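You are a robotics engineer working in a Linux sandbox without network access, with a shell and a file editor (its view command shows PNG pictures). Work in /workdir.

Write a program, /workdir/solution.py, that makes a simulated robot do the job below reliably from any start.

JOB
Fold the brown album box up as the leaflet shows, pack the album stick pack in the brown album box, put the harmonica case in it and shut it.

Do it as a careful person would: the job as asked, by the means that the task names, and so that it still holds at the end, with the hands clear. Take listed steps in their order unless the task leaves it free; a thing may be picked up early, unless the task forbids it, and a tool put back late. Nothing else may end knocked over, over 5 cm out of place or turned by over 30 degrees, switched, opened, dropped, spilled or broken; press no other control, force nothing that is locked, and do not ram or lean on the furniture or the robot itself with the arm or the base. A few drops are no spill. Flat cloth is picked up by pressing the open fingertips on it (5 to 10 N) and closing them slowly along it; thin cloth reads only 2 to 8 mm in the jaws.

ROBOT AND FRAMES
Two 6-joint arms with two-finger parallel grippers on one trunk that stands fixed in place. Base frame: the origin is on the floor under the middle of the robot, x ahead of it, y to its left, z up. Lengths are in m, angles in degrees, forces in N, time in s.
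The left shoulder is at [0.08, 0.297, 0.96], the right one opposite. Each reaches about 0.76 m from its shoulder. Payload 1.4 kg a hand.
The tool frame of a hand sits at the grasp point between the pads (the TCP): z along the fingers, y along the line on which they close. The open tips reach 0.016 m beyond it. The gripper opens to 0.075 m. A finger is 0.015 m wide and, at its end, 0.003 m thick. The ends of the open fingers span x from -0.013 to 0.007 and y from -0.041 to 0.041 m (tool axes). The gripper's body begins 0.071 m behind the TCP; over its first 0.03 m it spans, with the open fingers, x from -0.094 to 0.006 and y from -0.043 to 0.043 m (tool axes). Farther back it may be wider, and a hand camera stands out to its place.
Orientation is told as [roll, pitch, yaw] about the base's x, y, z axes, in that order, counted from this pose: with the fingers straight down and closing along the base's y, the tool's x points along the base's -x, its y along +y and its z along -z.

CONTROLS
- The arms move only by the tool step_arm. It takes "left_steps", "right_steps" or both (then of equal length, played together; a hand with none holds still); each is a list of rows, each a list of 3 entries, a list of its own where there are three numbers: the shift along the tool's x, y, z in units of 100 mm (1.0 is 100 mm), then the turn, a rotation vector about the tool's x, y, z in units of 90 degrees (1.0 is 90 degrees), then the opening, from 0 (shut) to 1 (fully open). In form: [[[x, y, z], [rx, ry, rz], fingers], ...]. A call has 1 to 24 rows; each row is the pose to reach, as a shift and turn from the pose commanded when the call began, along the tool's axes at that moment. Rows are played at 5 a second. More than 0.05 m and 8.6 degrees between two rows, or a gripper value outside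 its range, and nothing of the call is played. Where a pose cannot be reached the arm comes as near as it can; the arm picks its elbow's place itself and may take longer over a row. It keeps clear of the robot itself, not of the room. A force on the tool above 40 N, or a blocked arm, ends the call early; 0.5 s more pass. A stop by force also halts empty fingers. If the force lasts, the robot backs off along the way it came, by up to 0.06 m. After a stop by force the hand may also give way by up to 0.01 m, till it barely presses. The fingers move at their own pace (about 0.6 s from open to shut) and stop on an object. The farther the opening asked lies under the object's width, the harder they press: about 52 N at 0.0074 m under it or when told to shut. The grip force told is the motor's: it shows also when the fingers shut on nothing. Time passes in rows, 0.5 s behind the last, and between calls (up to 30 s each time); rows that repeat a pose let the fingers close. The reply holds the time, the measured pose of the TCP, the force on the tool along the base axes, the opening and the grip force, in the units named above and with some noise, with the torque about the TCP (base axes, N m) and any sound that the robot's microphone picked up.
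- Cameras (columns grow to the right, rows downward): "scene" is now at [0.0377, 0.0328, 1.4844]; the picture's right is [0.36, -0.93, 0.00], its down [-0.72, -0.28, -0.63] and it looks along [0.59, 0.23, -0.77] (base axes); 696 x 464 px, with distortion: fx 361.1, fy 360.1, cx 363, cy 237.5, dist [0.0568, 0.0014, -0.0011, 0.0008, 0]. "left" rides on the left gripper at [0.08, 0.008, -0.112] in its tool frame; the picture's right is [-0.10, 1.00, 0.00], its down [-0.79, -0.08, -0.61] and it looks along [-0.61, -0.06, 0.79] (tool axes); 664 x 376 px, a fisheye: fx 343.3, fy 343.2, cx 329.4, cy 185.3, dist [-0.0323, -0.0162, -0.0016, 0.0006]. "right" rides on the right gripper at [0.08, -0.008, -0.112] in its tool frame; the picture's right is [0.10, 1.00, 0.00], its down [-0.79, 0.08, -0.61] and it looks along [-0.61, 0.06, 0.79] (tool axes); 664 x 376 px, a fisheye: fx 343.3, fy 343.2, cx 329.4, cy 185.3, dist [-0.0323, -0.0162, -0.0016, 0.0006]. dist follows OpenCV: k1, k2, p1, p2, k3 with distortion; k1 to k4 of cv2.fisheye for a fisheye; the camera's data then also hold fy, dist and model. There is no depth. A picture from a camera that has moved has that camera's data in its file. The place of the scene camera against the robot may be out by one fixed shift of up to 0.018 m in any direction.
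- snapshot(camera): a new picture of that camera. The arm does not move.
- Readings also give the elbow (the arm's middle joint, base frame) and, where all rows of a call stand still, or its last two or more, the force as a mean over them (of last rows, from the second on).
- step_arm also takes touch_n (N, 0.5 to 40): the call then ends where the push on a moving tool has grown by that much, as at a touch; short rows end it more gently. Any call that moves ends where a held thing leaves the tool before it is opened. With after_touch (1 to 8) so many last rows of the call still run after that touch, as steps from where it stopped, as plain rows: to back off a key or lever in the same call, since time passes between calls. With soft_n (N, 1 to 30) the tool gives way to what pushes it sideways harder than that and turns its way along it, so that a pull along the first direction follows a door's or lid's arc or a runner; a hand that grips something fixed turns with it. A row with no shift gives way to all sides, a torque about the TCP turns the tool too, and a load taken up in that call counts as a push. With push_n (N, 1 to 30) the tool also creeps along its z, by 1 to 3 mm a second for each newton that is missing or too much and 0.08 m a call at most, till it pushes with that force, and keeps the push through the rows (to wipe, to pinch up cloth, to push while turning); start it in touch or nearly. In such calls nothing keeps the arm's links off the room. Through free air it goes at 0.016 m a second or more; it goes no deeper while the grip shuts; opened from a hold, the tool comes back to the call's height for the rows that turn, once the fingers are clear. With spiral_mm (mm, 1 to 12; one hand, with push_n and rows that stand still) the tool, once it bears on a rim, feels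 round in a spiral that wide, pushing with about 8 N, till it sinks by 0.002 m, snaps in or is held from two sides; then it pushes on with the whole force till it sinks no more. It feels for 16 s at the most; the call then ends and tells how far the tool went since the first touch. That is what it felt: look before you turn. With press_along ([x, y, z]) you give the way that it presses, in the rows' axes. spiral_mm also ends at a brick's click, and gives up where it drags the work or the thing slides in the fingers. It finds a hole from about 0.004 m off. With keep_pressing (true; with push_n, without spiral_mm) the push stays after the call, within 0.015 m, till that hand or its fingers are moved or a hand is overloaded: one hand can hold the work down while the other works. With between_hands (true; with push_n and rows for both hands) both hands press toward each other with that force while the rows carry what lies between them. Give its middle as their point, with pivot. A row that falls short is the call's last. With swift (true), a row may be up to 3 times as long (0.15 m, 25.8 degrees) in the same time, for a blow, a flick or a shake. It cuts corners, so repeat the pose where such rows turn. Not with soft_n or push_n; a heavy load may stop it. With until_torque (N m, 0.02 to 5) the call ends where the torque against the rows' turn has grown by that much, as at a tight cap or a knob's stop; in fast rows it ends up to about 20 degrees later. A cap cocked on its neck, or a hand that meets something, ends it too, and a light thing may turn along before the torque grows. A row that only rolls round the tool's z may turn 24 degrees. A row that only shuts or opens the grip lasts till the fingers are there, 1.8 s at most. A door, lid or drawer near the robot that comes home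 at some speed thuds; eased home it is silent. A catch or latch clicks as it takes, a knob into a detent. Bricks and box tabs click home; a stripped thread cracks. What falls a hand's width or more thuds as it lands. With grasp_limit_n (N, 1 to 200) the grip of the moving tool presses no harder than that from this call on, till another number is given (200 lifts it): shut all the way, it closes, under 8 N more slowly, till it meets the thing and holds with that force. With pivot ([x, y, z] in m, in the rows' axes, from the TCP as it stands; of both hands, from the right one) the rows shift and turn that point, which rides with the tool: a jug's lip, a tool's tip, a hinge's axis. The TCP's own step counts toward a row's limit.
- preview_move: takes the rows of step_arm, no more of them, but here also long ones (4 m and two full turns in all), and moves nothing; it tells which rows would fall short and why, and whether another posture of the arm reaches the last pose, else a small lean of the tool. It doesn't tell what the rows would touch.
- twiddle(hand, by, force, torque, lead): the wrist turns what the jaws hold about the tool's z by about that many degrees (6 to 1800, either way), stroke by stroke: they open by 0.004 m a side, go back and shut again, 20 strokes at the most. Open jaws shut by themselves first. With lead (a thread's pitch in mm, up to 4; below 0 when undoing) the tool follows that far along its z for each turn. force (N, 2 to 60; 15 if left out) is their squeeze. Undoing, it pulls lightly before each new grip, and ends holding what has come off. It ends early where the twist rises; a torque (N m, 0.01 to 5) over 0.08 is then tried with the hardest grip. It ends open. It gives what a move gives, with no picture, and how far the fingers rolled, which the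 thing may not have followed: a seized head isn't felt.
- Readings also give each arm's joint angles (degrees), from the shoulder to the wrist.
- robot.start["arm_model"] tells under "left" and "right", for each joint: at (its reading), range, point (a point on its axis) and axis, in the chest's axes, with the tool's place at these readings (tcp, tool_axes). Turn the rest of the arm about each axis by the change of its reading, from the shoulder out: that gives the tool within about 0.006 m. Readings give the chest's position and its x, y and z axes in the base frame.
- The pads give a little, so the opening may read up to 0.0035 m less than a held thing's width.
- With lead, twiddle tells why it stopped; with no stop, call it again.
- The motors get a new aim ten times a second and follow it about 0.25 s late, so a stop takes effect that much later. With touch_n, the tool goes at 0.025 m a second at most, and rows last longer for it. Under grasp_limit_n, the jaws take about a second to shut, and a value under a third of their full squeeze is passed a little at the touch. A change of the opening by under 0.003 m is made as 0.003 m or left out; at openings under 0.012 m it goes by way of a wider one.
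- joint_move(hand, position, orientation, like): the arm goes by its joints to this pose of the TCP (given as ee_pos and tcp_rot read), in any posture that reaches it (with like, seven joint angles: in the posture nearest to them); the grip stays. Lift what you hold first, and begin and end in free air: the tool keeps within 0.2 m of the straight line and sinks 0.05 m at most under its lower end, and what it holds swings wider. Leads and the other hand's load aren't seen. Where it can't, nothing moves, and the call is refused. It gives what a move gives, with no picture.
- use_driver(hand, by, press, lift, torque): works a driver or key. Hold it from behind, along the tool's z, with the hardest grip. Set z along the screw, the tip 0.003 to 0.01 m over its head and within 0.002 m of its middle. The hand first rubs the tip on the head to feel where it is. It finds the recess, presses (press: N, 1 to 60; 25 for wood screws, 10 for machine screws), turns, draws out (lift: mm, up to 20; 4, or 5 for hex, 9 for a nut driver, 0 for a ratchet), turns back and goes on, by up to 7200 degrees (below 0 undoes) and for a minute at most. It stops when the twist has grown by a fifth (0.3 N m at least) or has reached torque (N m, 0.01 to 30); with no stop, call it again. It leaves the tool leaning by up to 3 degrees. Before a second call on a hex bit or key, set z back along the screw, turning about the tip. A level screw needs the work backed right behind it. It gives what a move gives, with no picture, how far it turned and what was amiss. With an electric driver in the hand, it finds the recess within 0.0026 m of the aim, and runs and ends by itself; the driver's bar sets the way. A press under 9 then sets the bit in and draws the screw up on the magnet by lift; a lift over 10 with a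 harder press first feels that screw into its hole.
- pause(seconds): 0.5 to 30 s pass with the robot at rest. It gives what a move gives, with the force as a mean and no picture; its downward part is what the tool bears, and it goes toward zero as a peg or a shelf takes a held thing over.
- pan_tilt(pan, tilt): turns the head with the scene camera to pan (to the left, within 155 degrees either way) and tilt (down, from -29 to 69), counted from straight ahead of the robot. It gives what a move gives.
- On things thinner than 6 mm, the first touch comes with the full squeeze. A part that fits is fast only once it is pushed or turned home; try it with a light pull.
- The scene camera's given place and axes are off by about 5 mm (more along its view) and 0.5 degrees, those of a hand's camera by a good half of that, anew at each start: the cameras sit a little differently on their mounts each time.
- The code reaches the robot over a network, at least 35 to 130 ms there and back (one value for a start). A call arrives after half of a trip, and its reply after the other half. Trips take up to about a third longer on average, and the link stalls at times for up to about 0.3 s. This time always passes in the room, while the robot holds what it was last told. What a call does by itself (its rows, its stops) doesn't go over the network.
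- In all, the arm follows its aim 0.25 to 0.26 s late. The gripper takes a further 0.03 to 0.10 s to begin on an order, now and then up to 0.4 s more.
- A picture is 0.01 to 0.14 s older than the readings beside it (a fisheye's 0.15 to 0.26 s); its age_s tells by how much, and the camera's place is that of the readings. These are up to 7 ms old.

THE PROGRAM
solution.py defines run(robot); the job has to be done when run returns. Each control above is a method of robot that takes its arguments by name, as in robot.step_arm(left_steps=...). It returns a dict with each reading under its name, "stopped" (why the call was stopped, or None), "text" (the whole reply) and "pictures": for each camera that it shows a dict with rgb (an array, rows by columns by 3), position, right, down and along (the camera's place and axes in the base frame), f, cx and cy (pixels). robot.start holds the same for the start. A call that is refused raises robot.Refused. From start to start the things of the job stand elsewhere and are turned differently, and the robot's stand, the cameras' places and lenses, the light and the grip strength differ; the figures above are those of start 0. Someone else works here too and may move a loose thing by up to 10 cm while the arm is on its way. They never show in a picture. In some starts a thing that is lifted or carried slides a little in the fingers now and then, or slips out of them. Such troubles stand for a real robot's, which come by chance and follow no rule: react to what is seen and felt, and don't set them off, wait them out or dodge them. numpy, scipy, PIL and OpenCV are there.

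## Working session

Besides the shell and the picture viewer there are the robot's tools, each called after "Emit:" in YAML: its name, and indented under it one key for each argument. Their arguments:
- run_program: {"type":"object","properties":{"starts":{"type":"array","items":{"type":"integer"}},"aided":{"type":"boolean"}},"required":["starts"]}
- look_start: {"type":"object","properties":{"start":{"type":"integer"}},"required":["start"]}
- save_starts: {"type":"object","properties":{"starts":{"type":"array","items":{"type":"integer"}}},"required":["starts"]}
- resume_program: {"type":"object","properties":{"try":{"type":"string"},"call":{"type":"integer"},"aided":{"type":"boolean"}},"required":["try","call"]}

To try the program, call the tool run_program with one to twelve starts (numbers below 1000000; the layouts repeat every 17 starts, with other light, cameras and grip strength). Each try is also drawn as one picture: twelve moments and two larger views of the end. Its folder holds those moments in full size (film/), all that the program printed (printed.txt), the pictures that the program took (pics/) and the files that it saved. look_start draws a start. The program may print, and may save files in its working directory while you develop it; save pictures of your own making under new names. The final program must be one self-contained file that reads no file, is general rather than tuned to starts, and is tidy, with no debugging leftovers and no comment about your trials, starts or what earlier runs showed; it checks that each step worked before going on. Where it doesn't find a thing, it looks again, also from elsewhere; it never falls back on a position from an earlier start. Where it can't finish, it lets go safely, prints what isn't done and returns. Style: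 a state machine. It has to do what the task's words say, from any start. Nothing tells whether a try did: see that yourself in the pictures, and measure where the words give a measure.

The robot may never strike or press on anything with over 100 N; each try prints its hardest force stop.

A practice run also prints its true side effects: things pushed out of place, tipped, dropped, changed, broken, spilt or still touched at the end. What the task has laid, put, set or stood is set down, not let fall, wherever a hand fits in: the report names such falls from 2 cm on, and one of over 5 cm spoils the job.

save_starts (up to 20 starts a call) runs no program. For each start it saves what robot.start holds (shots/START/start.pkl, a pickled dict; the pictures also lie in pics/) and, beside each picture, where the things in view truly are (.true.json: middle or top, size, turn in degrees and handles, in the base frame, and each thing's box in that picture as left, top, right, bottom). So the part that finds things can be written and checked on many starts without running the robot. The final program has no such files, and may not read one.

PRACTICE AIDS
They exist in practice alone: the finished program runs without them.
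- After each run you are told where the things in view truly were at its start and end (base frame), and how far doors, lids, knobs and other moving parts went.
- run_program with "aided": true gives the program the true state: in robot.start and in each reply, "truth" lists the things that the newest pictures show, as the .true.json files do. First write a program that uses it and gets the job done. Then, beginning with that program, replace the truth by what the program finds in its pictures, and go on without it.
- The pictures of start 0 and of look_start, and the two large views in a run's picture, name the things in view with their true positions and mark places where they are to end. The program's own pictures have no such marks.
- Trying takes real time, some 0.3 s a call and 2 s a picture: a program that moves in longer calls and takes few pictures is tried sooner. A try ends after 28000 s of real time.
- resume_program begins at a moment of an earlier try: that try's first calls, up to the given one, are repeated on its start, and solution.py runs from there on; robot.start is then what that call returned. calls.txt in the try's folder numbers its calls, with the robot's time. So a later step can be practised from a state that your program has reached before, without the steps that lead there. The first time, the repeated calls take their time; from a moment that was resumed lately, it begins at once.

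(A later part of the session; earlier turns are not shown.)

View /tmp/m.png

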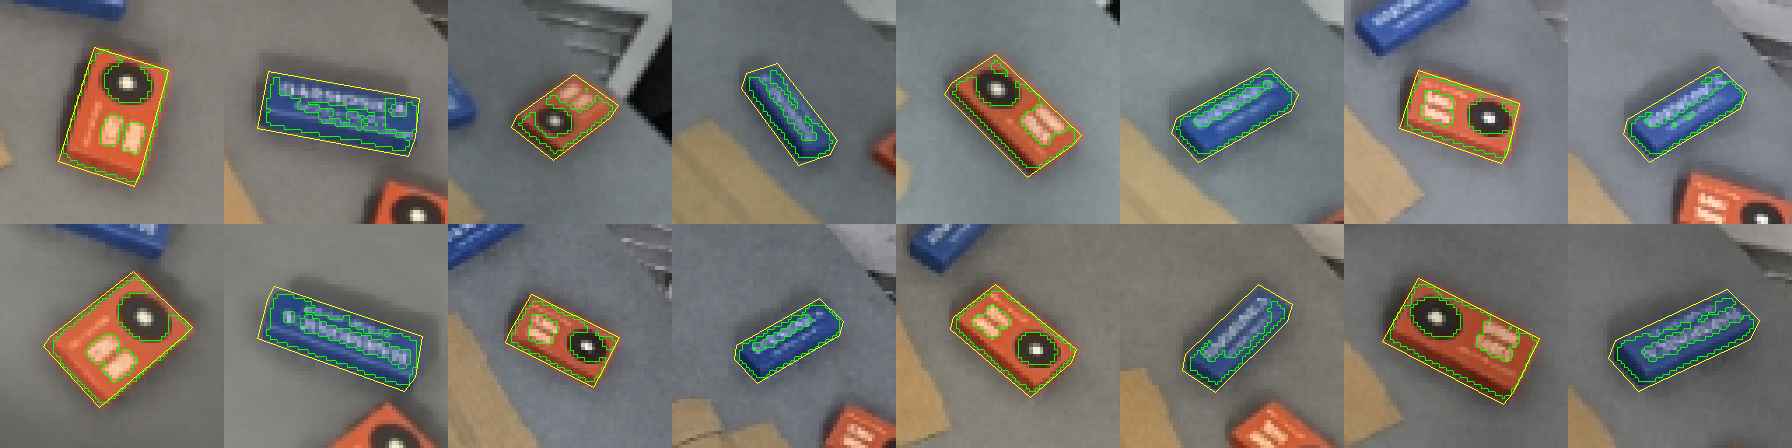

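```bash
cd /workdir/dev; python3 - <<'E'
s=open('src/35_find.py').read()
s=s.replace('''        patch = (view.rgb @ self.colour / (view.rgb.sum(2) + 25) > 0.2) & (view.blind == 0)
''','''        patch = (view.tint(self.colour) > 0.13) & (view.blind == 0)
''').replace("* 1000 + bleed","* 1000 - blur").replace("bleed = np.linalg","blur = np.linalg").replace("(-1, 0, 1), 40)","(-1.4, 0, 1.4), 40)")
open('src/35_find.py','w').write(s)
s=open('src/30_est.py').read()
a=s.index('        brown = (self.rgb'); b=s.index('# ---------------------------------------------------------------- what is known')
s=s[:a]+'''        self.chroma = self.rgb / (self.rgb.sum(2, keepdims=True) + 25)
        red = self.chroma @ (1, 0, -1)
        grey = (abs(red) < 0.12) & (self.rgb.sum(2) > 200)
        grey &= red <= (np.percentile(red[grey], 30) if grey.any() else 0)
        self.neutral = np.median(self.chroma[grey], axis=0) if grey.any() else np.zeros(3)
        self.brown = self.tint((1, 0, -1))      # naught on the table, 0.16 on card
        self.blind = None

    def tint(self, colour):
        return (self.chroma - self.neutral) @ np.array(colour, np.float32)


'''+s[b:]
open('src/30_est.py','w').write(s)
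E
./mk.sh; python3 t_scan.py 2>&1 | sed 's/leaf.*tab/ /' | cut -c1-200
```

```text
0 sc 0.89 [-7.8  6.1 -0.1] share 0.99 326   [500. 400.] 45.0 [(([-7.5,  4.7,  0.8]), (1.0), (0.018)), (([-7.7,  4.4,  0.5]), (1.1), (0.023))] 0.7
1 sc 0.89 [10.7  4.9  0.3] share 0.92 364   [630. 285.] 46.0 [(([14.6,  4.7, -1.4]), (1.6), (0.018)), (([12.1,  4.6,  0.4]), (1.4), (0.023))] 0.7
2 sc 0.74 [10.5 10.  -0.1] share 0.98 266   [445. 335.] 45.0 [(([11.7,  8.2,  0.3]), (0.9), (0.018)), (([10.6,  8.2, -1. ]), (1.0), (0.023))] 0.7
3 sc 0.77 [-12.2  -1.4   0. ] share 0.98 284   [500. 250.] 45.0 [(([-9.7, -3.1, -0.1]), (1.2), (0.018)), (([-10.2,  -1.6,  -0.1]), (1.5), (0.023))] 0.6
4 sc 0.67 [3.5 7.5 0.6] share 0.98 246   [440. 330.] 46.0 [(([7.8, 8. , 0.3]), (1.0), (0.018)), (([ 6.7,  8.9, -0.1]), (1.2), (0.023))] 0.7
5 sc 0.73 [  4.1 -13.2   0.1] share 0.98 258   [475. 275.] 45.0 [(([  6.1, -15.3,   0.3]), (0.7), (0.018)), (([  6. , -14.5,  -0.9]), (0.9), (0.023))] 0.6
6 sc 0.94 [-1.8  9.4 -0.5] share 0.98 380   [690. 230.] -1.0 [(([-4.5,  8.6, -0.6]), (0.5), (0.018)), (([-4.1,  7.3, -0.3]), (0.9), (0.023))] 0.7
7 sc 0.93 [ 5.1  1.9 -0.2] share 0.92 382   [695. 220.] 0.0 [(([4.2, 0.3, 0. ]), (0.7), (0.018)), (([ 3.8, -0.2, -1. ]), (1.0), (0.023))] 0.7
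8 sc 0.78 [ 1.  -8.5  0.4] share 0.96 267   [470. 350.] 46.0 [(([ 4. , -9.1, -0.1]), (0.8), (0.018)), (([ 3.3, -7.3, -0.6]), (1.1), (0.023))] 0.6
9 sc 0.90 [-0.   5.  -0.6] share 0.98 380   [580. 330.] 45.0 [(([-0.9,  2. ,  0.2]), (0.7), (0.018)), (([-1. ,  2.5,  1. ]), (1.2), (0.023))] 0.6
10 sc 0.92 [ 1.4 -0.7 -0.3] share 0.98 382   [640. 270.] 0.0 [(([ 1.1, -1.8, -0.8]), (0.5), (0.018)), (([ 1.4, -2.3, -0.3]), (1.0), (0.023))] 0.6
11 sc 0.76 [ 4.7 -5.7  0.3] share 0.95 280   [510. 385.] 46.0 [(([ 7.2, -6.4,  0.9]), (0.8), (0.018)), (([ 5.7, -6.7,  1.4]), (1.3), (0.023))] 0.6
12 sc 0.67 [-5.7 -1.2 -0. ] share 0.91 250   [465. 360.] 45.0 [(([-5.1, -1.6, -1.2]), (1.2), (0.018)), (([-4.7, -2. , -1.5]), (0.8), (0.023))] 0.6
13 sc 0.89 [10.6  7.2  0. ] share 0.98 326   [565. 360.] 45.0 [(([12.7,  6.8,  0.1]), (1.0), (0.018)), (([11.4,  6.9, -0.9]), (1.4), (0.023))] 0.7
14 sc 0.86 [ -0.1 -11.5  -0.3] share 0.98 322   [545. 275.] 45.0 [(([  0.4, -13.2,  -0.2]), (0.9), (0.018)), (([  0.3, -13.8,  -1.8]), (1.0), (0.023))] 0.6
15 sc 0.84 [-9.4 -3.9 -0.2] share 0.96 309   [500. 250.] 45.0 [(([-9.4, -5.8, -0.3]), (0.8), (0.018)), (([-9. , -6.1, -1. ]), (1.5), (0.023))] 0.7
16 sc 0.93 [ 2.1 -3.9  0.1] share 0.93 381   [690. 215.] 0.0 [(([ 3.5, -5.7, -0.6]), (0.5), (0.018)), (([ 3.2, -5.1, -1. ]), (0.8), (0.023))] 0.7
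```

```bash
cd /workdir/dev; for r in 020_start10 021_start10 021_start13 022_start13; do echo == $r; W=120 N=42 ./lg $r | grep -v -e 'down B' -e 'shut B' -e scooped -e ' iron' -e 'stand' ; done
```

```text
== 020_start10
dragged [400. 170.   5.]  box(402,161,3,z0,t0)
side L room 37 -1 0
26   squeezed B[-12.  -0.] A[51. -2.] th -2 w 64 g 12 box(399,161,3,z0,t0)
27   tilted B[-11.   1.] A[32. 19.] th 23 w 47 g 0 sL=11 box(404,161,3,z0,t0)
29 stroke 0 B[-16.  36.] A[59. 36.] th -0 w 75 g 0 sL=11 box(405,160,3,z0,t0)
34   squeezed B[-13.  -0.] A[49. -3.] th -2 w 62 g 13 sL=11 box(403,160,3,z0,t0)
35   tilted B[-10.   1.] A[38. 22.] th 24 w 52 g 7 sL=39 box(410,160,3,z0,t0)
37 stroke 1 B[-18.  36.] A[57. 36.] th 0 w 75 g 0 sL=18 box(412,160,3,z0,t0)
42   scoop to 36 B[15. 14.] A[43. 14.] th -0 w 28 g 0 sL=17 box(416,161,3,z0,t0)
43   scoop to 63 B[17. 28.] A[21. 28.] th -0 w 4 g 0 sL=17 box(420,161,3,z0,t0)
44   scoop to 90 B[ 1. 33.] A[ 1. 33.] th 0 w 0 g 0 sL=17 box(420,161,3,z0,t0)
45   tilted B[-16.  31.] A[-16.  31.] th 19 w 0 g 0 sL=17 box(420,161,3,z0,t0)
46 stroke 2 B[-14.  61.] A[42. 61.] th -0 w 55 g 0 sL=17 box(420,161,3,z0,t0)
51   scoop to 35 B[19. 13.] A[44. 13.] th 0 w 25 g 0 sL=17 box(423,161,3,z0,t0)
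52   scoop to 63 B[18. 27.] A[23. 27.] th 0 w 5 g 0 sL=17 box(427,161,3,z1,t0)
53   scoop to 90 B[ 1. 33.] A[ 1. 33.] th 0 w 0 g 1 sL=17 box(427,161,3,z1,t0)
54   tilted B[-15.  30.] A[-15.  30.] th 19 w 0 g 0 sL=17 box(427,161,3,z1,t0)
55 stroke 3 B[-12.  61.] A[43. 61.] th -0 w 55 g 0 sL=17 box(427,161,3,z1,t0)
60   scoop to 35 B[24. 13.] A[41. 13.] th 1 w 18 g 0 sL=16 box(432,162,3,z1,t0)
61   scoop to 62 B[20. 27.] A[25. 27.] th 1 w 6 g 0 sL=16 box(435,162,3,z1,t0)
62   scoop to 90 B[ 3. 33.] A[ 3. 33.] th 1 w 0 g 14 sL=16 box(435,162,3,z1,t0)
63   tilted B[-14.  30.] A[-14.  30.] th 20 w 0 g 15 sL=16 box(435,162,3,z1,t0)
64 stroke 4 B[-14.  61.] A[41. 61.] th -0 w 55 g 0 sL=16 box(435,162,3,z1,t0)
69   scoop to 35 B[16. 11.] A[49. 12.] th 0 w 33 g 0 sL=16 box(434,162,3,z1,t0)
70   scoop to 62 B[19. 30.] A[20. 30.] th 0 w 0 g 0 sL=16 box(437,162,3,z0,t0)
71   scoop to 90 B[ 2. 34.] A[ 2. 34.] th 1 w 0 g 42 sL=16 box(437,162,3,z0,t0)
72   tilted B[-14.  31.] A[-14.  31.] th 19 w 0 g 42 sL=16 box(437,162,3,z0,t0)
73 stroke 5 B[-14.  62.] A[41. 62.] th -0 w 55 g 0 sL=16 box(437,162,3,z0,t0)
78   scoop to 34 B[16. 12.] A[50. 12.] th 1 w 34 g 0 sL=16 box(436,162,3,z1,t0)
79   scoop to 62 B[18. 29.] A[25. 29.] th 0 w 7 g 0 sL=16 box(438,163,3,z0,t0)
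80   scoop to 90 B[ 3. 34.] A[ 3. 34.] th 1 w 0 g 42 sL=16 box(438,163,3,z0,t0)
81   tilted B[-15.  32.] A[-15.  32.] th 19 w 0 g 42 sL=16 box(438,163,3,z0,t0)
82 stroke 6 B[-14.  62.] A[41. 62.] th -0 w 55 g 0 sL=16 box(438,163,3,z0,t0)
side R room 14 1 0
89   squeezed B[-21.  -1.] A[48. -4.] th -2 w 69 g 14 box(440,162,3,z0,t0)
90   tilted B[-26.  -2.] A[19. 16.] th 21 w 48 g 0 sR=3 box(436,162,2,z0,t0)
92 stroke 0 B[-22.  35.] A[53. 35.] th -0 w 75 g 0 sR=3 box(434,162,2,z0,t0)
== 021_start10
dragged [420. 150.   0.]  box(413,149,2,z0,t0)
wing R room 38 -1 0
25   nudged B[-26.   3.] A[48. -1.] th -3 w 75 g 0 box(413,149,2,z0,t0)
26   squeezed B[-27.  -1.] A[39. -3.] th -2 w 66 g 15 box(413,149,2,z1,t0)
27   tilted B[-28.  -1.] A[23. 20.] th 22 w 55 g 0 wR=7 box(413,149,2,z1,t0)
29 stroke 0 B[-26.  36.] A[49. 36.] th 0 w 75 g 0 wR=7 box(413,149,2,z1,t0)
33   nudged B[-30.   4.] A[45. -1.] th -3 w 75 g 0 wR=7 box(413,149,2,z1,t0)
34   squeezed B[-30.  -1.] A[39. -3.] th -2 w 69 g 9 wR=8 box(414,149,2,z1,t0)
35   tilted B[-28.   0.] A[26. 24.] th 24 w 58 g 7 wR=45 box(412,149,2,z1,t0)
37 stroke 1 B[-31.  35.] A[44. 35.] th -0 w 75 g 0 wR=19 box(408,147,3,z1,t0)
  STOP 42 step_arm stopped in row 1 (left hand): the held thing left the tool; the commanded pose is now the measured on
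43   scoop to 46 B[13. 14.] A[30. 14.] th 0 w 17 g 16 wR=44 box(408,147,3,z1,t0)
44   scoop to 68 B[ 9. 20.] A[21. 20.] th 0 w 12 g 15 wR=55 box(405,146,4,z1,t0)
45   scoop to 90 B[-2. 27.] A[ 0. 27.] th -0 w 2 g 23 wR=89 box(407,146,4,z1,t0)
46   tilted B[-11.  25.] A[-9. 26.] th 20 w 2 g 24 wR=109 box(407,146,4,z1,t0)
47 stroke 2 B[-13.  56.] A[42. 56.] th 0 w 55 g 0 wR=54 box(404,146,4,z1,t0)
53 stroke 3 B[-40.  58.] A[35. 58.] th -0 w 74 g 0 wR=59 box(401,145,5,z1,t0)
59 stroke 4 B[-48.  56.] A[27. 56.] th 0 w 75 g 0 wR=67 box(397,143,7,z1,t0)
65 stroke 5 B[-47.  57.] A[28. 57.] th 0 w 75 g 0 wR=76 box(397,144,7,z1,t0)
flap room 53 1 0
71   nudged B[-29.   5.] A[46.  0.] th -4 w 75 g 0 box(397,144,7,z1,t0)
72   squeezed B[-27.   1.] A[43. -1.] th -2 w 70 g 12 box(397,145,7,z1,t0)
73   tilted B[-21.   2.] A[34. 27.] th 24 w 60 g 9 flap=42 box(397,145,7,z1,t0)
75 stroke 0 B[-29.  36.] A[46. 36.] th 0 w 75 g 0 flap=17 box(397,144,7,z1,t0)
81   scoop to 44 B[19. 16.] A[35. 16.] th -0 w 16 g 14 flap=43 box(397,146,7,z1,t0)
82   scoop to 67 B[ 9. 26.] A[16. 25.] th -1 w 8 g 19 flap=64 box(397,139,7,z1,t0)
83   scoop to 90 B[-1. 30.] A[ 1. 30.] th -1 w 2 g 23 flap=87 box(397,140,7,z1,t0)
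84   tilted B[-13.  28.] A[-11.  29.] th 20 w 2 g 22 flap=108 box(397,139,6,z1,t0)
85 stroke 1 B[-14.  62.] A[42. 62.] th -0 w 56 g 0 flap=54 box(398,138,6,z0,t0)
91 stroke 2 B[-41.  60.] A[34. 60.] th 0 w 75 g 0 flap=80 box(398,138,6,z1,t0)
97 stroke 3 B[-48.  60.] A[27. 60.] th -0 w 75 g 0 flap=85 box(398,139,6,z1,t0)
103 stroke 4 B[-49.  60.] A[26. 60.] th 0 w 75 g 0 flap=90 box(398,140,6,z1,t0)
== 021_start13
dragged [403.5 214.   37. ]  box(409,219,36,z0,t0)
side L room 41 -1 0
25   nudged B[-24.   4.] A[51. -2.] th -4 w 75 g 0 box(409,219,36,z0,t0)
26   squeezed B[-24.  -1.] A[48. -4.] th -2 w 72 g 8 box(409,219,36,z0,t0)
27   tilted B[-21.   0.] A[40. 26.] th 23 w 67 g 8 sL=37 box(409,219,36,z0,t0)
29 stroke 0 B[-26.  37.] A[49. 37.] th -0 w 75 g 0 sL=13 box(409,219,36,z0,t0)
35   scoop to 41 B[23. 17.] A[40. 17.] th 0 w 17 g 10 sL=31 box(412,220,37,z1,t0)
36   scoop to 66 B[11. 28.] A[24. 28.] th 0 w 13 g 17 sL=34 box(422,227,37,z4,t2)
37   scoop to 90 B[-3. 34.] A[ 9. 34.] th 0 w 12 g 18 sL=37 box(432,235,38,z7,t3)
38   tilted B[-18.  33.] A[-8. 37.] th 20 w 12 g 17 sL=60 box(438,238,38,z2,t1)
39 stroke 1 B[-14.  61.] A[41. 61.] th 0 w 55 g 0 sL=27 box(435,237,38,z1,t0)
45   scoop to 52 B[13. 18.] A[29. 18.] th -0 w 17 g 14 sL=54 box(436,238,38,z0,t0)
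46   scoop to 71 B[ 3. 28.] A[ 6. 28.] th -2 w 2 g 60 sL=87 box(435,234,38,z0,t0)
47   scoop to 90 B[ 2. 27.] A[ 4. 27.] th 0 w 3 g 20 sL=89 box(435,234,38,z0,t0)
48   tilted B[-10.  26.] A[-8. 27.] th 20 w 3 g 20 sL=109 box(437,236,38,z1,t0)
49 stroke 2 B[-14.  61.] A[41. 61.] th -0 w 55 g 0 sL=54 box(440,240,39,z1,t0)
55 stroke 3 B[-34.  60.] A[41. 61.] th 0 w 75 g 0 sL=57 box(441,242,40,z0,t0)
61 stroke 4 B[-38.  60.] A[37. 61.] th 0 w 75 g 0 sL=60 box(443,242,40,z0,t0)
67 stroke 5 B[-39.  60.] A[36. 60.] th 0 w 75 g 0 sL=61 box(444,244,40,z0,t0)
side R room 30 1 0
73   nudged B[-29.   7.] A[46.  1.] th -5 w 75 g 0 box(444,244,40,z1,t0)
74   squeezed B[-18.  -3.] A[43. -3.] th -0 w 61 g 4 box(442,242,40,z0,t0)
75   tilted B[-19.  -2.] A[35. 21.] th 23 w 60 g 0 box(442,242,40,z0,t0)
77 stroke 0 B[-26.  36.] A[49. 35.] th -0 w 75 g 0 box(439,240,40,z0,t0)
81   nudged B[-26.   3.] A[49. -2.] th -5 w 75 g 0 box(439,240,40,z0,t0)
82   squeezed B[-26.  -3.] A[48. -5.] th -2 w 74 g 10 box(440,240,40,z0,t0)
83   tilted B[-26.  -2.] A[29. 20.] th 22 w 59 g 0 sR=10 box(440,240,40,z0,t0)
85 stroke 1 B[-26.  35.] A[49. 35.] th -0 w 75 g 0 sR=10 box(440,240,40,z0,t0)
89   nudged B[-25.   4.] A[49. -2.] th -5 w 75 g 0 sR=10 box(440,240,40,z0,t0)
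90   squeezed B[-26.  -3.] A[46. -5.] th -2 w 72 g 15 sR=10 box(440,240,40,z0,t0)
91   tilted B[-26.  -3.] A[35. 22.] th 23 w 66 g 8 sR=45 box(440,240,40,z0,t0)
93 stroke 2 B[-25.  36.] A[50. 36.] th -0 w 75 g 0 sR=19 box(439,239,40,z0,t0)
99   scoop to 45 B[16. 16.] A[35. 16.] th -1 w 19 g 15 sR=44 box(438,239,40,z0,t0)
== 022_start13
dragged [403.5 204.   37.1]  box(410,216,36,z0,t0)
side L room 33 -1 0
25   nudged B[-30.   6.] A[45. -1.] th -5 w 75 g 0 box(414,220,37,z1,t0)
26   squeezed B[-27.  -1.] A[47. -4.] th -2 w 74 g 13 box(414,220,37,z0,t0)
27   tilted B[-23.  -1.] A[35. 21.] th 21 w 62 g 0 sL=11 box(415,221,37,z0,t0)
29 stroke 0 B[-26.  36.] A[49. 36.] th 0 w 75 g 0 sL=11 box(415,221,37,z0,t0)
33   nudged B[-30.   4.] A[44. -2.] th -5 w 75 g 0 sL=11 box(417,223,37,z1,t0)
34   squeezed B[-26.  -2.] A[48. -4.] th -2 w 74 g 12 sL=11 box(417,223,37,z0,t0)
35   tilted B[-22.  -0.] A[37. 23.] th 21 w 64 g 6 sL=45 box(419,224,37,z0,t0)
37 stroke 1 B[-26.  35.] A[49. 36.] th 0 w 75 g 0 sL=19 box(421,225,37,z0,t0)
44   tilted B[-22.  33.] A[-21.  34.] th 27 w 2 g 61 sL=116 box(427,225,38,z0,t0)
45 stroke 2 B[-15.  62.] A[41. 62.] th -0 w 56 g 0 sL=57 box(427,226,37,z1,t0)
51 stroke 3 B[-37.  60.] A[38. 61.] th 0 w 75 g 0 sL=71 box(425,224,37,z0,t0)
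57 stroke 4 B[-46.  61.] A[29. 61.] th 0 w 75 g 0 sL=77 box(424,223,37,z1,t0)
63 stroke 5 B[-53.  61.] A[21. 61.] th 0 w 75 g 0 sL=80 box(425,226,38,z1,t0)
69 stroke 6 B[-51.  60.] A[23. 61.] th 0 w 75 g 0 sL=81 box(425,225,38,z0,t0)
75 stroke 7 B[-51.  60.] A[24. 61.] th 0 w 75 g 0 sL=82 box(426,226,39,z1,t0)
side R room 34 1 0
81   nudged B[-22.   3.] A[53. -2.] th -4 w 75 g 1 box(426,226,39,z1,t0)
82   squeezed B[-21.  -3.] A[48. -5.] th -2 w 69 g 16 box(427,227,39,z0,t0)
83   tilted B[-19.  -2.] A[34. 18.] th 20 w 57 g 0 sR=11 box(424,225,38,z0,t0)
85 stroke 0 B[-23.  35.] A[52. 35.] th -0 w 75 g 0 sR=11 box(423,224,38,z0,t0)
89   nudged B[-25.   3.] A[50. -3.] th -4 w 75 g 0 sR=11 box(423,224,38,z0,t0)
90   squeezed B[-24.  -3.] A[47. -5.] th -2 w 71 g 14 sR=11 box(423,224,38,z0,t0)
91   tilted B[-23.  -3.] A[32. 18.] th 21 w 58 g 5 sR=39 box(417,220,38,z0,t0)
93 stroke 1 B[-24.  36.] A[50. 36.] th 0 w 75 g 0 sR=17 box(415,219,38,z0,t0)
100   tilted B[-20.  30.] A[-18.  31.] th 28 w 2 g 29 sR=117 box(413,216,37,z1,t0)
101 stroke 2 B[-12.  63.] A[43. 63.] th 0 w 55 g 0 sR=58 box(411,214,37,z1,t0)
107 stroke 3 B[-42.  61.] A[33. 61.] th 0 w 75 g 0 sR=72 box(405,208,36,z0,t0)
```

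```bash
cd /workdir/dev; ls ../runs/028_start13 ../runs/028_start13/pics | tr '\n' ' ' | sed 's/[0-9]*_[a-z]*.json//g'; python3 mont.py 028 3 0.9 '2*_left' '2*_scene:150,130,600,400'
```

```text
../runs/028_start13: calls.txt film film.png log.txt pics printed.txt solution.py state_ears.pkl state_front.pkl v217_left.png v232_right.png v235_right.png v238_right.png  ../runs/028_start13/pics:  259_left.png  276_right.png  279_right.png  282_right.png  311_scene.png 
```

View /tmp/m.png

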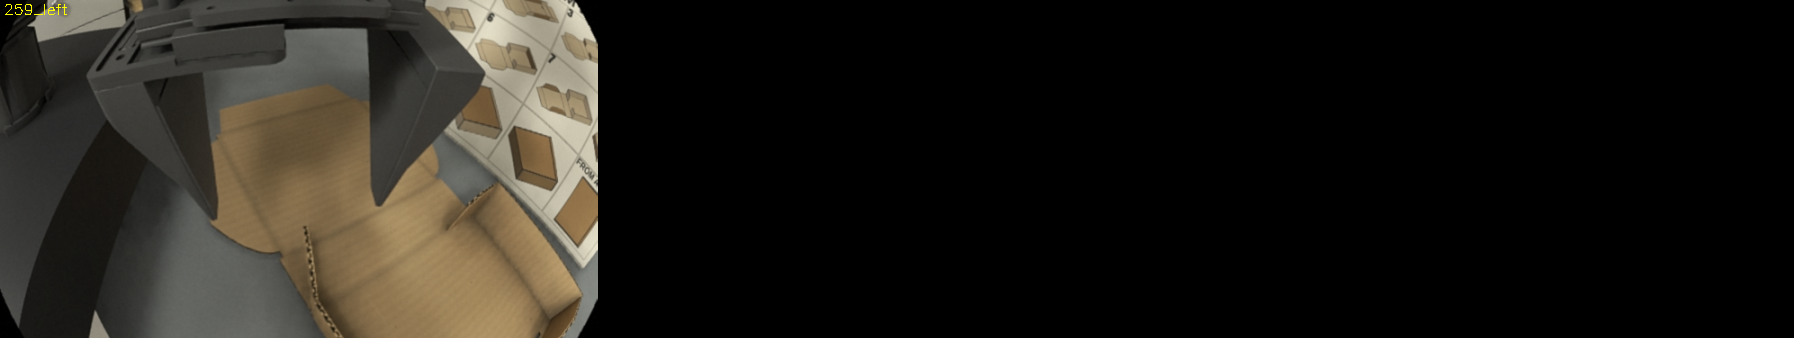

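```bash
cd /workdir/dev; for r in 029 030 031 032 033; do echo == $r; W=200 N=60 ./lg $r | sed -E 's/be[LR]=[0-9]+ //g; s/ box\(([0-9]+),([0-9]+),([0-9]+),/ (\1,\2,/; s/back=[0-9-]+ //; s/lid=[0-9-]+ //' | cut -c1-150 | tail -n 24; done; for r in 031 032 033; do echo "== $r"; sed -n '/^def run(robot)/,$p' ../runs/${r}_start13/solution.py | cut -c1-330; done
```

```text
== 029
255   slope 126 force 5.3 B[-25.  78.] A[-25.  78.] th -16 w 0 g 46 front=91 inner=12 feL=96 sL=81 feR=109 wR=1 sR=90 top=24 (369,206,z1,t0)
256   slope 131 force 4.3 B[-27.  76.] A[-27.  76.] th -17 w 0 g 46 front=91 inner=12 feL=96 sL=81 feR=109 wR=1 sR=90 top=28 (369,206,z1,t0)
257   slope 150 force 5.5 B[-35.  68.] A[-35.  68.] th -17 w 0 g 46 front=91 inner=12 feL=98 sL=81 feR=110 wR=1 sR=90 top=48 (369,206,z0,t0)
258   slope 168 force 4.5 B[-47.  60.] A[-7. 47.] th -19 w 43 g 1 front=91 inner=18 feL=99 sL=84 feR=109 wR=1 sR=90 top=60 (369,206,z0,t0)
259   slope 173 force 3.5 B[-46.  56.] A[-6. 42.] th -19 w 43 g 1 front=91 inner=17 feL=99 sL=85 feR=104 wR=1 sR=90 top=66 (369,206,z0,t0)
260   slope 185 force 4.7 B[-46.  48.] A[-6. 34.] th -19 w 43 g 2 front=90 inner=17 feL=97 sL=88 feR=96 wR=1 sR=90 top=80 (369,206,z0,t0)
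261   slope 196 force 3.7 B[-41.  42.] A[-1. 29.] th -17 w 43 g 1 front=90 inner=17 feL=93 sL=89 feR=96 wR=1 sR=90 top=90 (369,206,z0,t0)
262   slope 203 force 2.7 B[-37.  39.] A[-0. 30.] th -14 w 38 g 2 front=87 inner=22 feL=89 sL=89 feR=92 wR=1 sR=90 top=92 (369,206,z0,t0)
263   slope 207 force 3.9 B[-36.  38.] A[-1. 31.] th -11 w 36 g 3 front=87 inner=26 feL=89 sL=89 feR=92 wR=1 sR=91 top=93 (369,206,z0,t0)
264   slope 213 force 5.1 B[-33.  36.] A[-1. 31.] th -9 w 33 g 4 front=87 inner=30 feL=89 sL=89 feR=90 wR=1 sR=90 top=93 (369,205,z0,t0)
  STOP 265 step_arm stopped in row 1 (right hand): the held thing left the tool; the commanded pose is now the measured one
265   slope 218 force 6.3 B[-34.  33.] A[-4. 28.] th -8 w 30 g 3 front=89 inner=36 feL=90 sL=90 feR=90 wR=1 sR=91 top=96 (370,206,z1,t0)
  STOP 266 step_arm stopped in row 2 (right hand): the held thing left the tool; the commanded pose is now the measured one
266   slope 221 force 7.5 B[-31.  34.] A[-1. 30.] th -7 w 30 g 4 front=88 inner=36 feL=90 sL=90 feR=90 wR=1 sR=91 top=96 (371,204,z1,t0)
  STOP 267 step_arm stopped in row 3 (right hand): the held thing left the tool; the commanded pose is now the measured one
267   slope 227 force 8.7 B[-27.  33.] A[ 1. 31.] th -6 w 28 g 4 front=88 inner=39 feL=90 sL=90 feR=90 wR=1 sR=91 top=97 (372,201,z1,t0)
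  STOP 268 step_arm stopped in row 3 (right hand): the held thing left the tool; the commanded pose is now the measured one
268   slope 236 force 9.0 B[-22.  33.] A[ 3. 32.] th -4 w 25 g 5 front=88 inner=42 feL=90 sL=90 feR=90 wR=1 sR=91 top=97 (373,199,z1,t0)
  STOP 269 step_arm stopped in row 2 (right hand): the held thing left the tool; the commanded pose is now the measured one
269   slope 241 force 9.0 B[-20.  33.] A[ 2. 32.] th -2 w 23 g 4 front=90 inner=48 feL=90 sL=90 feR=90 wR=1 sR=91 top=96 (374,198,z1,t0)
  STOP 270 step_arm stopped in row 2 (right hand): the held thing left the tool; the commanded pose is now the measured one
270   slope 267 force 9.0 B[-12.  32.] A[ 5. 31.] th -1 w 17 g 6 front=90 inner=60 feL=90 sL=90 feR=90 wR=1 sR=91 top=97 (374,198,z1,t0)
271   squeezed B[-10.  33.] A[ 4. 33.] th -1 w 14 g 49 front=89 inner=72 feL=90 sL=89 feR=90 wR=1 sR=91 top=90 (375,198,z2,t1)
272   opened B[-24.  32.] A[16. 32.] th -1 w 40 g 0 front=87 inner=54 feL=89 sL=89 feR=90 wR=1 sR=91 top=85 (375,202,z1,t0)
== 030
276   slope 184 force 9.0 B[-41.  49.] A[21. 47.] th -2 w 62 g 0 front=85 inner=28 feL=92 sL=86 feR=96 wR=1 sR=89 top=72 (367,205,z0,t0)
277   slope 184 force 9.0 B[-41.  49.] A[21. 47.] th -2 w 62 g 0 front=85 inner=28 feL=92 sL=86 feR=96 wR=1 sR=89 top=72 (368,205,z0,t0)
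278   slope 184 force 9.0 B[-41.  49.] A[21. 47.] th -2 w 62 g 0 front=85 inner=28 feL=91 sL=86 feR=96 wR=1 sR=89 top=73 (368,205,z0,t0)
CHECKPOINT hooked 279 front=85 inner=28 feL=91 sL=86 feR=96 wR=1 sR=89 top=73 (368,205,z0,t0)
280   squeezed B[-16.  44.] A[-6. 44.] th -0 w 9 g 61 front=90 inner=60 feL=91 sL=90 feR=92 wR=1 sR=90 top=97 (368,205,z0,t0)
time: 481.8
left_ee_pos: [0.4395, 0.2738, 0.7862]
left_tcp_rot: [3.0, -16.5, -62.8]
left_contact_force: [-1.2, 2.5, 14.0]
left_mean force: [-1.45, 2.35, 13.7]
left_wrist_torque: [-0.32, -0.36, -0.13]
left_gripper_width: 0.0022
left_grip_force: 60.0
left_joint angles: [3.9, 31.3, 0.0, 110.4, 27.0, 77.5, -57.2]
left_elbow: [0.2171, 0.289, 1.1859]
right_ee_pos: [0.4057, 0.1426, 0.8052]
right_tcp_rot: [2.2, -26.7, 24.4]
right_contact_force: [-2.0, -2.0, 12.5]
right_mean force: [-2.46, -2.31, 13.26]
right_wrist_torque: [0.02, 0.04, -0.07]
right_gripper_width: 0.0093
right_grip_force: 60.6
right_joint angles: [53.2, 60.3, 0.0, 54.9, 40.1, 100.5, 25.9]
right_elbow: [0.209, -0.1001, 1.0909]
== 031
left_mean force: [-0.23, 0.41, -0.51]
left_wrist_torque: [-0.05, -0.01, 0.06]
left_gripper_width: 0.0019
left_grip_force: 60.0
left_joint angles: [4.4, 30.5, 0.0, 110.5, 26.1, 77.7, -56.3]
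left_elbow: [0.213, 0.288, 1.188]
right_ee_pos: [0.3993, 0.1312, 0.7655]
right_tcp_rot: [1.3, -24.1, 25.7]
right_contact_force: [2.3, 5.6, 2.9]
right_mean force: [0.92, 2.31, 2.31]
right_wrist_torque: [-0.35, 0.45, -0.26]
right_gripper_width: 0.0083
right_grip_force: 60.1
right_joint angles: [52.8, 62.7, 0.0, 59.1, 36.0, 99.5, 24.9]
right_elbow: [0.2139, -0.0969, 1.081]
right joints allow a turn about the tool's z of: [90.0, -140.0]
chest position: [0.0001, -0.0001, 0.96]
chest axes: [[1.0, 0.0, 0.0001], [0.0, 1.0, 0.0], [-0.0001, 0.0, 1.0]]
head pan, tilt: [7.3, 57.4]
stops so far: 2, the hardest at 40 N
278 opened B[-29.  11.] A[11. 11.] th -1 w 40 g 0 front=88 inner=83 feL=89 sL=88 feR=90 wR=1 sR=91 top=70 (374,200,z1,t0)
279 up B[-25. 130.] A[ 14. 130.] th -0 w 40 g 0 front=52 inner=61 feL=85 sL=86 feR=90 wR=1 sR=90 top=54 (374,194,z3,t2)
CHECKPOINT front 284 front=52 inner=61 feL=85 sL=86 feR=90 wR=1 sR=84 top=54 (374,194,z0,t0)
front=52 inner=61 feL=85 sL=86 wR=1 top=54 (374,194,z0,t0)
== 032
280 opened B[-28.  33.] A[-3. 32.] th -2 w 26 g 0 front=88 inner=58 feL=90 sL=89 wR=1 sR=91 top=88 (373,202,z1,t0)
281 down B[-29.  27.] A[-4. 26.] th -2 w 26 g 0 front=88 inner=58 feL=90 sL=89 wR=1 sR=90 top=93 (373,202,z0,t0)
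282 squeeze B[-17.  28.] A[-5. 27.] th -3 w 12 g 58 front=90 inner=98 feL=90 sL=88 wR=1 sR=90 top=73 (373,202,z1,t0)
283 light B[-17.  28.] A[-5. 27.] th -3 w 12 g 15 front=89 inner=98 feL=90 sL=88 wR=1 sR=90 top=73 (373,202,z0,t0)
284 push 10 B[-18.  27.] A[-5. 27.] th -3 w 12 g 14 front=89 inner=99 feL=90 sL=88 wR=1 sR=91 top=73 (373,202,z1,t0)
285 push 14 B[-18.  26.] A[-6. 26.] th -3 w 12 g 14 front=89 inner=99 feL=90 sL=88 wR=1 sR=91 top=73 (373,202,z1,t0)
286 push 19 B[-18.  24.] A[-5. 24.] th -3 w 12 g 14 front=89 inner=99 feL=90 sL=88 wR=1 sR=91 top=73 (373,202,z1,t0)
  STOP 287 step_arm stopped in row 2 (right hand): the arm was blocked; the commanded pose is now the measured one
287 push 24 B[-20.  31.] A[-7. 30.] th -3 w 12 g 14 front=89 inner=99 feL=90 sL=88 wR=1 sR=91 top=73 (373,202,z0,t0)
  STOP 288 step_arm stopped in row 5 (right hand): the arm was blocked; the commanded pose is now the measured one
288 push 24 B[-20.  30.] A[-7. 29.] th -3 w 12 g 14 front=89 inner=100 feL=90 sL=88 wR=1 sR=91 top=73 (373,202,z0,t0)
290 opened B[-29.   7.] A[-3.  7.] th -0 w 27 g 1 front=88 inner=87 feL=90 sL=88 wR=1 sR=90 top=77 (373,202,z0,t0)
291 down B[-28.   6.] A[-3.  6.] th -0 w 26 g 1 front=88 inner=84 feL=89 sL=88 wR=1 sR=90 top=78 (373,201,z1,t0)
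292 squeeze B[-14.   7.] A[-6.  7.] th -0 w 9 g 38 front=90 inner=111 feL=90 sL=88 wR=1 sR=90 top=69 (372,203,z1,t0)
293 light B[-14.   7.] A[-5.  7.] th -1 w 9 g 38 front=90 inner=111 feL=90 sL=88 wR=1 sR=90 top=69 (372,202,z1,t0)
294 push 6 B[-14.   6.] A[-6.  6.] th -1 w 9 g 39 front=90 inner=111 feL=90 sL=88 wR=1 sR=90 top=69 (372,202,z1,t0)
295 push 9 B[-14.   5.] A[-6.  5.] th -1 w 9 g 38 front=90 inner=111 feL=90 sL=88 wR=1 sR=90 top=69 (372,202,z1,t0)
296 push 12 B[-15.   5.] A[-6.  5.] th -1 w 9 g 38 front=90 inner=111 feL=90 sL=88 wR=1 sR=90 top=69 (372,202,z1,t0)
297 push 15 B[-15.   4.] A[-6.  4.] th -1 w 9 g 38 front=90 inner=111 feL=90 sL=88 wR=1 sR=90 top=69 (372,202,z1,t0)
298 push 15 B[-15.   5.] A[-6.  4.] th -1 w 9 g 38 front=90 inner=111 feL=90 sL=88 wR=1 sR=90 top=69 (372,202,z1,t0)
300 opened B[-26.  12.] A[-0. 11.] th -1 w 26 g 1 front=88 inner=95 feL=90 sL=88 wR=1 sR=92 top=70 (373,202,z3,t1)
301 opened B[-32.   9.] A[7. 8.] th -1 w 40 g 0 front=88 inner=86 feL=89 sL=88 wR=1 sR=90 top=69 (373,202,z1,t0)
302 up B[-25. 113.] A[ 14. 113.] th 1 w 40 g 0 front=52 inner=62 feL=85 sL=86 wR=1 sR=90 top=54 (373,199,z2,t1)
CHECKPOINT front 305 front=52 inner=62 feL=85 sL=86 wR=1 sR=85 top=54 (373,199,z0,t0)
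== 033
292 start B[-8.  7.] A[0. 7.] th -0 w 9 g 39 front=90 inner=111 feL=90 sL=88 wR=1 sR=90 top=69 (372,203,z1,t0)
  TEXT 294 left hand out of reach, approached as far as the arm can: row 3 (row 3: the arm would meet the other arm; short by 0.006 m and 0.0 degrees)
294 left off B[-7.  7.] A[2. 7.] th -0 w 9 g 38 front=90 inner=111 feL=90 sL=88 wR=1 sR=90 top=69 (372,202,z0,t0)
[96.9 28.5 65.9] [ -1.  -78.   10.4] [[-0.   1.  -0.2]
 [ 1.   0.   0. ]
 [ 0.  -0.2 -1. ]]
  TEXT 295 left hand out of reach, approached as far as the arm can: row 1 (row 1: the arm would meet the other arm; short by 0.015 m and 4.0 degrees)
295 over B[-7.  7.] A[2. 7.] th -0 w 9 g 38 front=90 inner=111 feL=90 sL=88 wR=1 sR=90 top=69 (372,202,z0,t0)
297 press 4 [ 79.2 -68.6  50.9] B[-5.  7.] A[3. 6.] th -0 w 9 g 39 front=90 inner=111 feL=90 sL=88 feR=90 wR=1 sR=90 top=69 (373,201,z0,t0)
298 press 10 [ 80.3 -69.9  49.7] B[-4.  7.] A[5. 6.] th -0 w 9 g 38 front=90 inner=111 feL=90 sL=88 feR=90 wR=1 sR=90 top=69 (374,201,z0,t0)
299 press 16 [ 79.9 -69.8  48.8] B[-4.  7.] A[5. 6.] th -0 w 9 g 38 front=90 inner=111 feL=90 sL=88 feR=90 wR=1 sR=90 top=69 (374,201,z1,t0)
300 press 22 [ 79.7 -69.5  47.9] B[-4.  7.] A[5. 7.] th -0 w 9 g 38 front=90 inner=111 feL=90 sL=88 feR=90 wR=1 sR=90 top=69 (374,201,z1,t0)
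  TEXT 301 heard: click, click
301 gap 10 B[-7.  6.] A[3. 6.] th -1 w 10 g 2 front=90 inner=95 feL=90 sL=89 feR=90 wR=1 sR=90 top=85 (373,200,z1,t0)
302 gap 12 B[-6.  6.] A[6. 6.] th -0 w 13 g 0 front=90 inner=95 feL=90 sL=89 feR=90 wR=1 sR=90 top=86 (373,200,z1,t0)
303 gap 16 B[-6.  6.] A[10.  6.] th -0 w 16 g 1 front=90 inner=94 feL=90 sL=89 feR=90 wR=1 sR=90 top=86 (373,200,z1,t0)
304 gap 25 B[-4.  6.] A[21.  6.] th 1 w 25 g 0 front=90 inner=94 feL=90 sL=89 feR=90 wR=1 sR=90 top=86 (374,200,z1,t0)
  TEXT 305 left hand out of reach, approached as far as the arm can: row 8 (row 8: the arm would meet the other arm; short by 0.009 m and 0.0 degrees)
305 left off B[-4.  6.] A[21.  7.] th 1 w 25 g 0 front=90 inner=94 feL=90 sL=89 feR=90 wR=1 sR=90 top=86 (374,200,z0,t0)
  TEXT 306 right hand out of reach, approached as far as the arm can: row 8 (row 8: the arm would meet the other arm; short by 0.016 m and 0.0 degrees
306 up B[-13.  74.] A[26. 76.] th 2 w 40 g 0 front=89 inner=94 feL=90 sL=89 feR=90 wR=1 sR=90 top=86 (374,201,z0,t0)
CHECKPOINT front 306 front=89 inner=94 feL=90 sL=89 feR=90 wR=1 sR=90 top=86 (374,201,z0,t0)
== 031
def run(robot):
    rig, b = restore(robot, BLOB); L, R = rig.arms['left'], rig.arms['right']; rig.n = 270
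    R.command = R.read(); L.command = L.read(); mirror(rig, True)
    grip = Straddle(b.frames(), 'front', 0, -1, 25); CUR.update(rig=rig, arm=R, crease='front', grip=grip); rep('start')
    here = grip.measure(R.here().at); grip.origin = grip.origin + grip.out * (here[0] + 3.5) / 1000
    R.glide(grip.pose((-3.5, 32), 0, 0, 14, squeeze=14), dwell=4); rep('squeeze')
    for gap, h in ((26, 20), (26, 10), (20, 8)):
        R.glide(grip.pose((3 - gap / 2, 30), 0, 0, gap), grip.pose((3 - gap / 2, h), 0, 0, gap, press=3), dwell=2, speed=0.03); rep('down')
        R.glide(grip.pose((-3.2, h), 0, 0, 9, squeeze=9, press=3), dwell=5, speed=0.03); rep('squeeze')
    P(rig.reply['text'])
    R.glide(grip.pose((-6, 12), 0, 0, 40), dwell=3); rep('opened')
    R.glide(grip.pose((-6, 130), 0, 0, 40)); rep('up'); rig.view('right'); rig.view('left')
    h = L.here(); L.glide(h.but(width=0.04, push=0 * EZ), dwell=3); L.glide(h.but(width=0.04, push=0 * EZ, at=h.at + EZ * 0.08)); mirror(rig, True); R.glide(Pose([0.3, -0.15, 0.92], ori(30), 0.075), speed=0.15)
    save(rig, 'front')
    park(rig, 'left'); rig.view('scene'); P(tstate(rig.reply))
== 032
def run(robot):
    rig, b = restore(robot, BLOB); L, R = rig.arms['left'], rig.arms['right']; rig.n = 270
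    R.command = R.read(); L.command = L.read(); mirror(rig, True)
    grip = Straddle(b.frames(), 'front', 0, -1, 25); CUR.update(rig=rig, arm=R, crease='front', grip=grip); rep('start')
    here = grip.measure(R.here().at); grip.origin = grip.origin + grip.out * (here[0] + 3.5 + 2.3) / 1000
    for lim, push in ((10, 18), (14, 24), (7, 15)):
        h = 19; gap = 26
        R.glide(grip.pose((3 - gap / 2, 30), 0, 0, gap), grip.pose((3 - gap / 2, h), 0, 0, gap, press=2), dwell=2, speed=0.03, grasp_limit_n=200); rep('down')
        last = grip.pose((-3.2, h), 0, 0, 9, squeeze=9, press=2)
        R.glide(last, dwell=5, speed=0.03); rep('squeeze')
        R.glide(last, dwell=3, grasp_limit_n=lim); rep('light')
        for k in (0.4, 0.6, 0.8, 1.0, 1.0):
            nxt = grip.pose((-3.2, h - 8 * k), 0, 0, 9, squeeze=9, press=push * k)
            R.glide(nxt, start=last, dwell=1); last = nxt; rep('push %.0f' % (push * k))
        R.glide(grip.pose((-3.2, h - 8), 0, 0, 9, squeeze=9, press=2), start=last)
        R.glide(grip.pose((-8, 14), 0, 0, 26), dwell=3, grasp_limit_n=200); rep('opened')
        T = things(rig.reply['truth'])
        if T['wall top']['now'] + T['inner wall']['now'] > 172: break
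    R.glide(grip.pose((-6, 12), 0, 0, 40), dwell=3); rep('opened')
    R.glide(grip.pose((-6, 130), 0, 0, 40)); rep('up')
    h = L.here(); L.glide(h.but(width=0.04, push=0 * EZ), dwell=3); L.glide(h.but(width=0.04, push=0 * EZ, at=h.at + EZ * 0.08)); mirror(rig, True); R.glide(Pose([0.3, -0.15, 0.92], ori(30), 0.075), speed=0.15)
    save(rig, 'front')
== 033
def run(robot):
    rig, b = restore(robot, BLOB); L, R = rig.arms['left'], rig.arms['right']; rig.n = 292
    R.command = R.read(); L.command = L.read(); R.opening = 0; mirror(rig, True)
    grip = Straddle(b.frames(), 'front', 0, -1, 25); CUR.update(rig=rig, arm=R, crease='front', grip=grip); rep('start')
    here = grip.measure(R.here().at); grip.origin = grip.origin + grip.out * (here[0] + 3.2) / 1000
    h = L.here(); L.glide(h.but(width=0.04, push=0 * EZ), dwell=3); L.glide(h.but(width=0.04, push=0 * EZ, at=h.at + EZ * 0.07)); rep('left off')
    P(inbox(b, L.here().at), inbox(b, R.here().at), L.here().R.T @ b.frames()[0][0])
    Rb = b.frames()[0][0]; RL = Rb @ rot(EY * 12) @ np.array([EY, EX, -EZ]).T
    top = W(b, 78, -78, 52)
    L.glide(Pose(top + EZ * 0.05, RL, 0), Pose(top + EZ * 0.008, RL, 0)); rep('over'); rig.view('left')
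    last = None
    for f in (4, 10, 16, 22):
        nxt = Pose(top, RL, 0, push=-EZ * f); L.glide(nxt, start=last, dwell=2, speed=0.03); last = nxt; rep('press %d %s' % (f, inbox(b, L.here().at)))
    r = R.here().but(push=0 * EZ)
    for gap in (9.5, 12.5, 16, 25):
        R.glide(r.but(width=gap / 1000), dwell=4); rep('gap %.0f' % gap)
    L.glide(Pose(top, RL, 0), Pose(top + EZ * 0.06, RL, 0), start=last); rep('left off')
    R.glide(grip.pose((-6, 12), 0, 0, 40), grip.pose((-6, 130), 0, 0, 40)); rep('up'); mirror(rig, True)
    save(rig, 'front')
```

```bash
cd /workdir/dev; grep '^BLOB' ../runs/032_start13/solution.py > st.py; cat > r5.py <<'E'
def run(robot):
    rig, b = restore(robot, BLOB); L, R = rig.arms['left'], rig.arms['right']; rig.n = 291
    R.command = R.read(); L.command = L.read(); mirror(rig, True)
    grip = Straddle(b.frames(), 'front', 0, -1, 25); CUR.update(rig=rig, arm=R, crease='front', grip=grip); rep('start')
    here = grip.measure(R.here().at); grip.origin = grip.origin + grip.out * (here[0] + 14.5) / 1000
    def at(gap, aim, press=4): return grip.pose((1.5 - gap / 2, 5), 0, 0, gap, squeeze=gap - aim, press=press, inward=3)
    last = None
    for aim in (21, 18, 15, 12, 9, 6, 3, 6, 9, 12):
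        p = at(max(aim, 9.5), aim); R.glide(p, dwell=5, start=last, grasp_limit_n=200); last = p; rep('aim %d %.1f' % (aim, R.width * 1e3))
        if 'click' in rig.reply['text']: break
    R.glide(at(30, 30), dwell=3); rep('open')
E
./mk.sh xp.py f1.py f1t.py st.py r5.py
```

```text
(no output)
```

Emit:
resume_program:
  try: "032_start13"
  call: 291
  aided: true

```text
start 13: the program ran to its end; ended at 531 s after 12 calls; force stops 1, the hardest at 40 N; side effects: merch box is still touched; merch box right side is still touched; picture: runs/045_start13/film.png
truly, at the start (base frame, m): brown album box middle [0.414, 0.234, 0.741], turned 37.0 degrees; album stick pack middle [0.547, 0.004, 0.749], turned 61.0 degrees; brown album box inside top [0.413, 0.235, 0.743], turned 37.0 degrees; harmonica case middle [0.652, 0.072, 0.751], turned -22.0 degrees; brown album box back wall middle [0.35, 0.318, 0.741], turned to -0.0 degrees (shut 90.0, open 0.0); brown album box left back ear middle [0.254, 0.244, 0.741], turned to 0.0 degrees (shut 90.0, open 0.0); brown album box left side middle [0.318, 0.16, 0.741], turned to 0.0 degrees (shut 90.0, open 0.0); brown album box lid middle [0.289, 0.399, 0.741], turned to 0.0 degrees (shut 90.0, open 0.0); brown album box left lid wing middle [0.199, 0.334, 0.741], turned to 0.0 degrees (shut 90.0, open 0.0); brown album box right back ear middle [0.446, 0.391, 0.741], turned to 0.0 degrees (shut 90.0, open 0.0); brown album box right side middle [0.511, 0.307, 0.741], turned to 0.0 degrees (shut 90.0, open 0.0); brown album box right lid wing middle [0.375, 0.468, 0.741], turned to 0.0 degrees (shut 90.0, open 0.0); brown album box front wall middle [0.479, 0.149, 0.741], turned to -0.0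 degrees (shut 90.0, open 0.0); brown album box left front ear middle [0.383, 0.075, 0.741], turned to -0.0 degrees (shut 90.0, open 0.0); brown album box lid flap middle [0.23, 0.475, 0.741], turned to 0.0 degrees (shut 90.0, open 0.0); brown album box wall top middle [0.496, 0.127, 0.741], turned to -0.0 degrees (shut 90.0, open 0.0)
truly, at the end (base frame, m): brown album box middle [0.373, 0.204, 0.742], turned 27.0 degrees; album stick pack middle [0.547, 0.004, 0.749], turned 61.0 degrees; brown album box inside top [0.372, 0.206, 0.743], turned 27.0 degrees; harmonica case middle [0.652, 0.072, 0.751], turned -22.0 degrees; brown album box front wall middle [0.41, 0.131, 0.766], turned to 89.6 degrees (shut 90.0, open 0.0); brown album box inner wall middle [0.407, 0.138, 0.768], turned to 102.1 degrees (shut 90.0, open 0.0); brown album box wall top middle [0.409, 0.134, 0.791], turned to 76.9 degrees (shut 90.0, open 0.0); brown album box right side middle [0.458, 0.248, 0.766], turned to 90.7 degrees (shut 90.0, open 0.0); brown album box right back ear middle [0.398, 0.305, 0.766], turned to 89.3 degrees (shut 90.0, open 0.0); brown album box left front ear middle [0.348, 0.103, 0.767], turned to 89.6 degrees (shut 90.0, open 0.0); brown album box right front ear middle [0.468, 0.165, 0.766], turned to 89.6 degrees (shut 90.0, open 0.0); brown album box left side middle [0.286, 0.159, 0.766], turned to 88.6 degrees (shut 90.0, open 0.0); brown album box back wall middle [0.324, 0.298, 0.746], turned to 9.0 degrees (shut 90.0, open 0.0); brown album box left back ear middle [0.275, 0.242, 0.767], turned to 89.3 degrees (shut 90.0, open 0.0); brown album box right lid wing middle [0.375, 0.441, 0.761], turned to 0.8 degrees (shut 90.0, open 0.0); brown album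 box lid middle [0.278, 0.387, 0.76], turned to -1.0 degrees (shut 90.0, open 0.0)
truly, parts that move: brown album box back wall turns from 90 (shut) to 0 (open) degrees: -0 at the start, -0.7 to 28 on the way, 9 at the end; brown album box left back ear turns from 90 (shut) to 0 (open) degrees: 0 at the start, -8.6 to 156.9 on the way, 89.3 at the end; brown album box left side turns from 90 (shut) to 0 (open) degrees: 0 at the start, 0 to 140.6 on the way, 88.6 at the end; brown album box lid turns from 90 (shut) to 0 (open) degrees: 0 at the start, -1 to 2.2 on the way, -1 at the end; brown album box left lid wing turns from 90 (shut) to 0 (open) degrees: 0 at the start, 0 to 0.4 on the way, 0.3 at the end; brown album box right back ear turns from 90 (shut) to 0 (open) degrees: 0 at the start, -9.8 to 160.3 on the way, 89.3 at the end; brown album box right side turns from 90 (shut) to 0 (open) degrees: 0 at the start, 0 to 141.1 on the way, 90.7 at the end; brown album box right lid wing turns from 90 (shut) to 0 (open) degrees: 0 at the start, 0 to 0.8 on the way, 0.8 at the end
```

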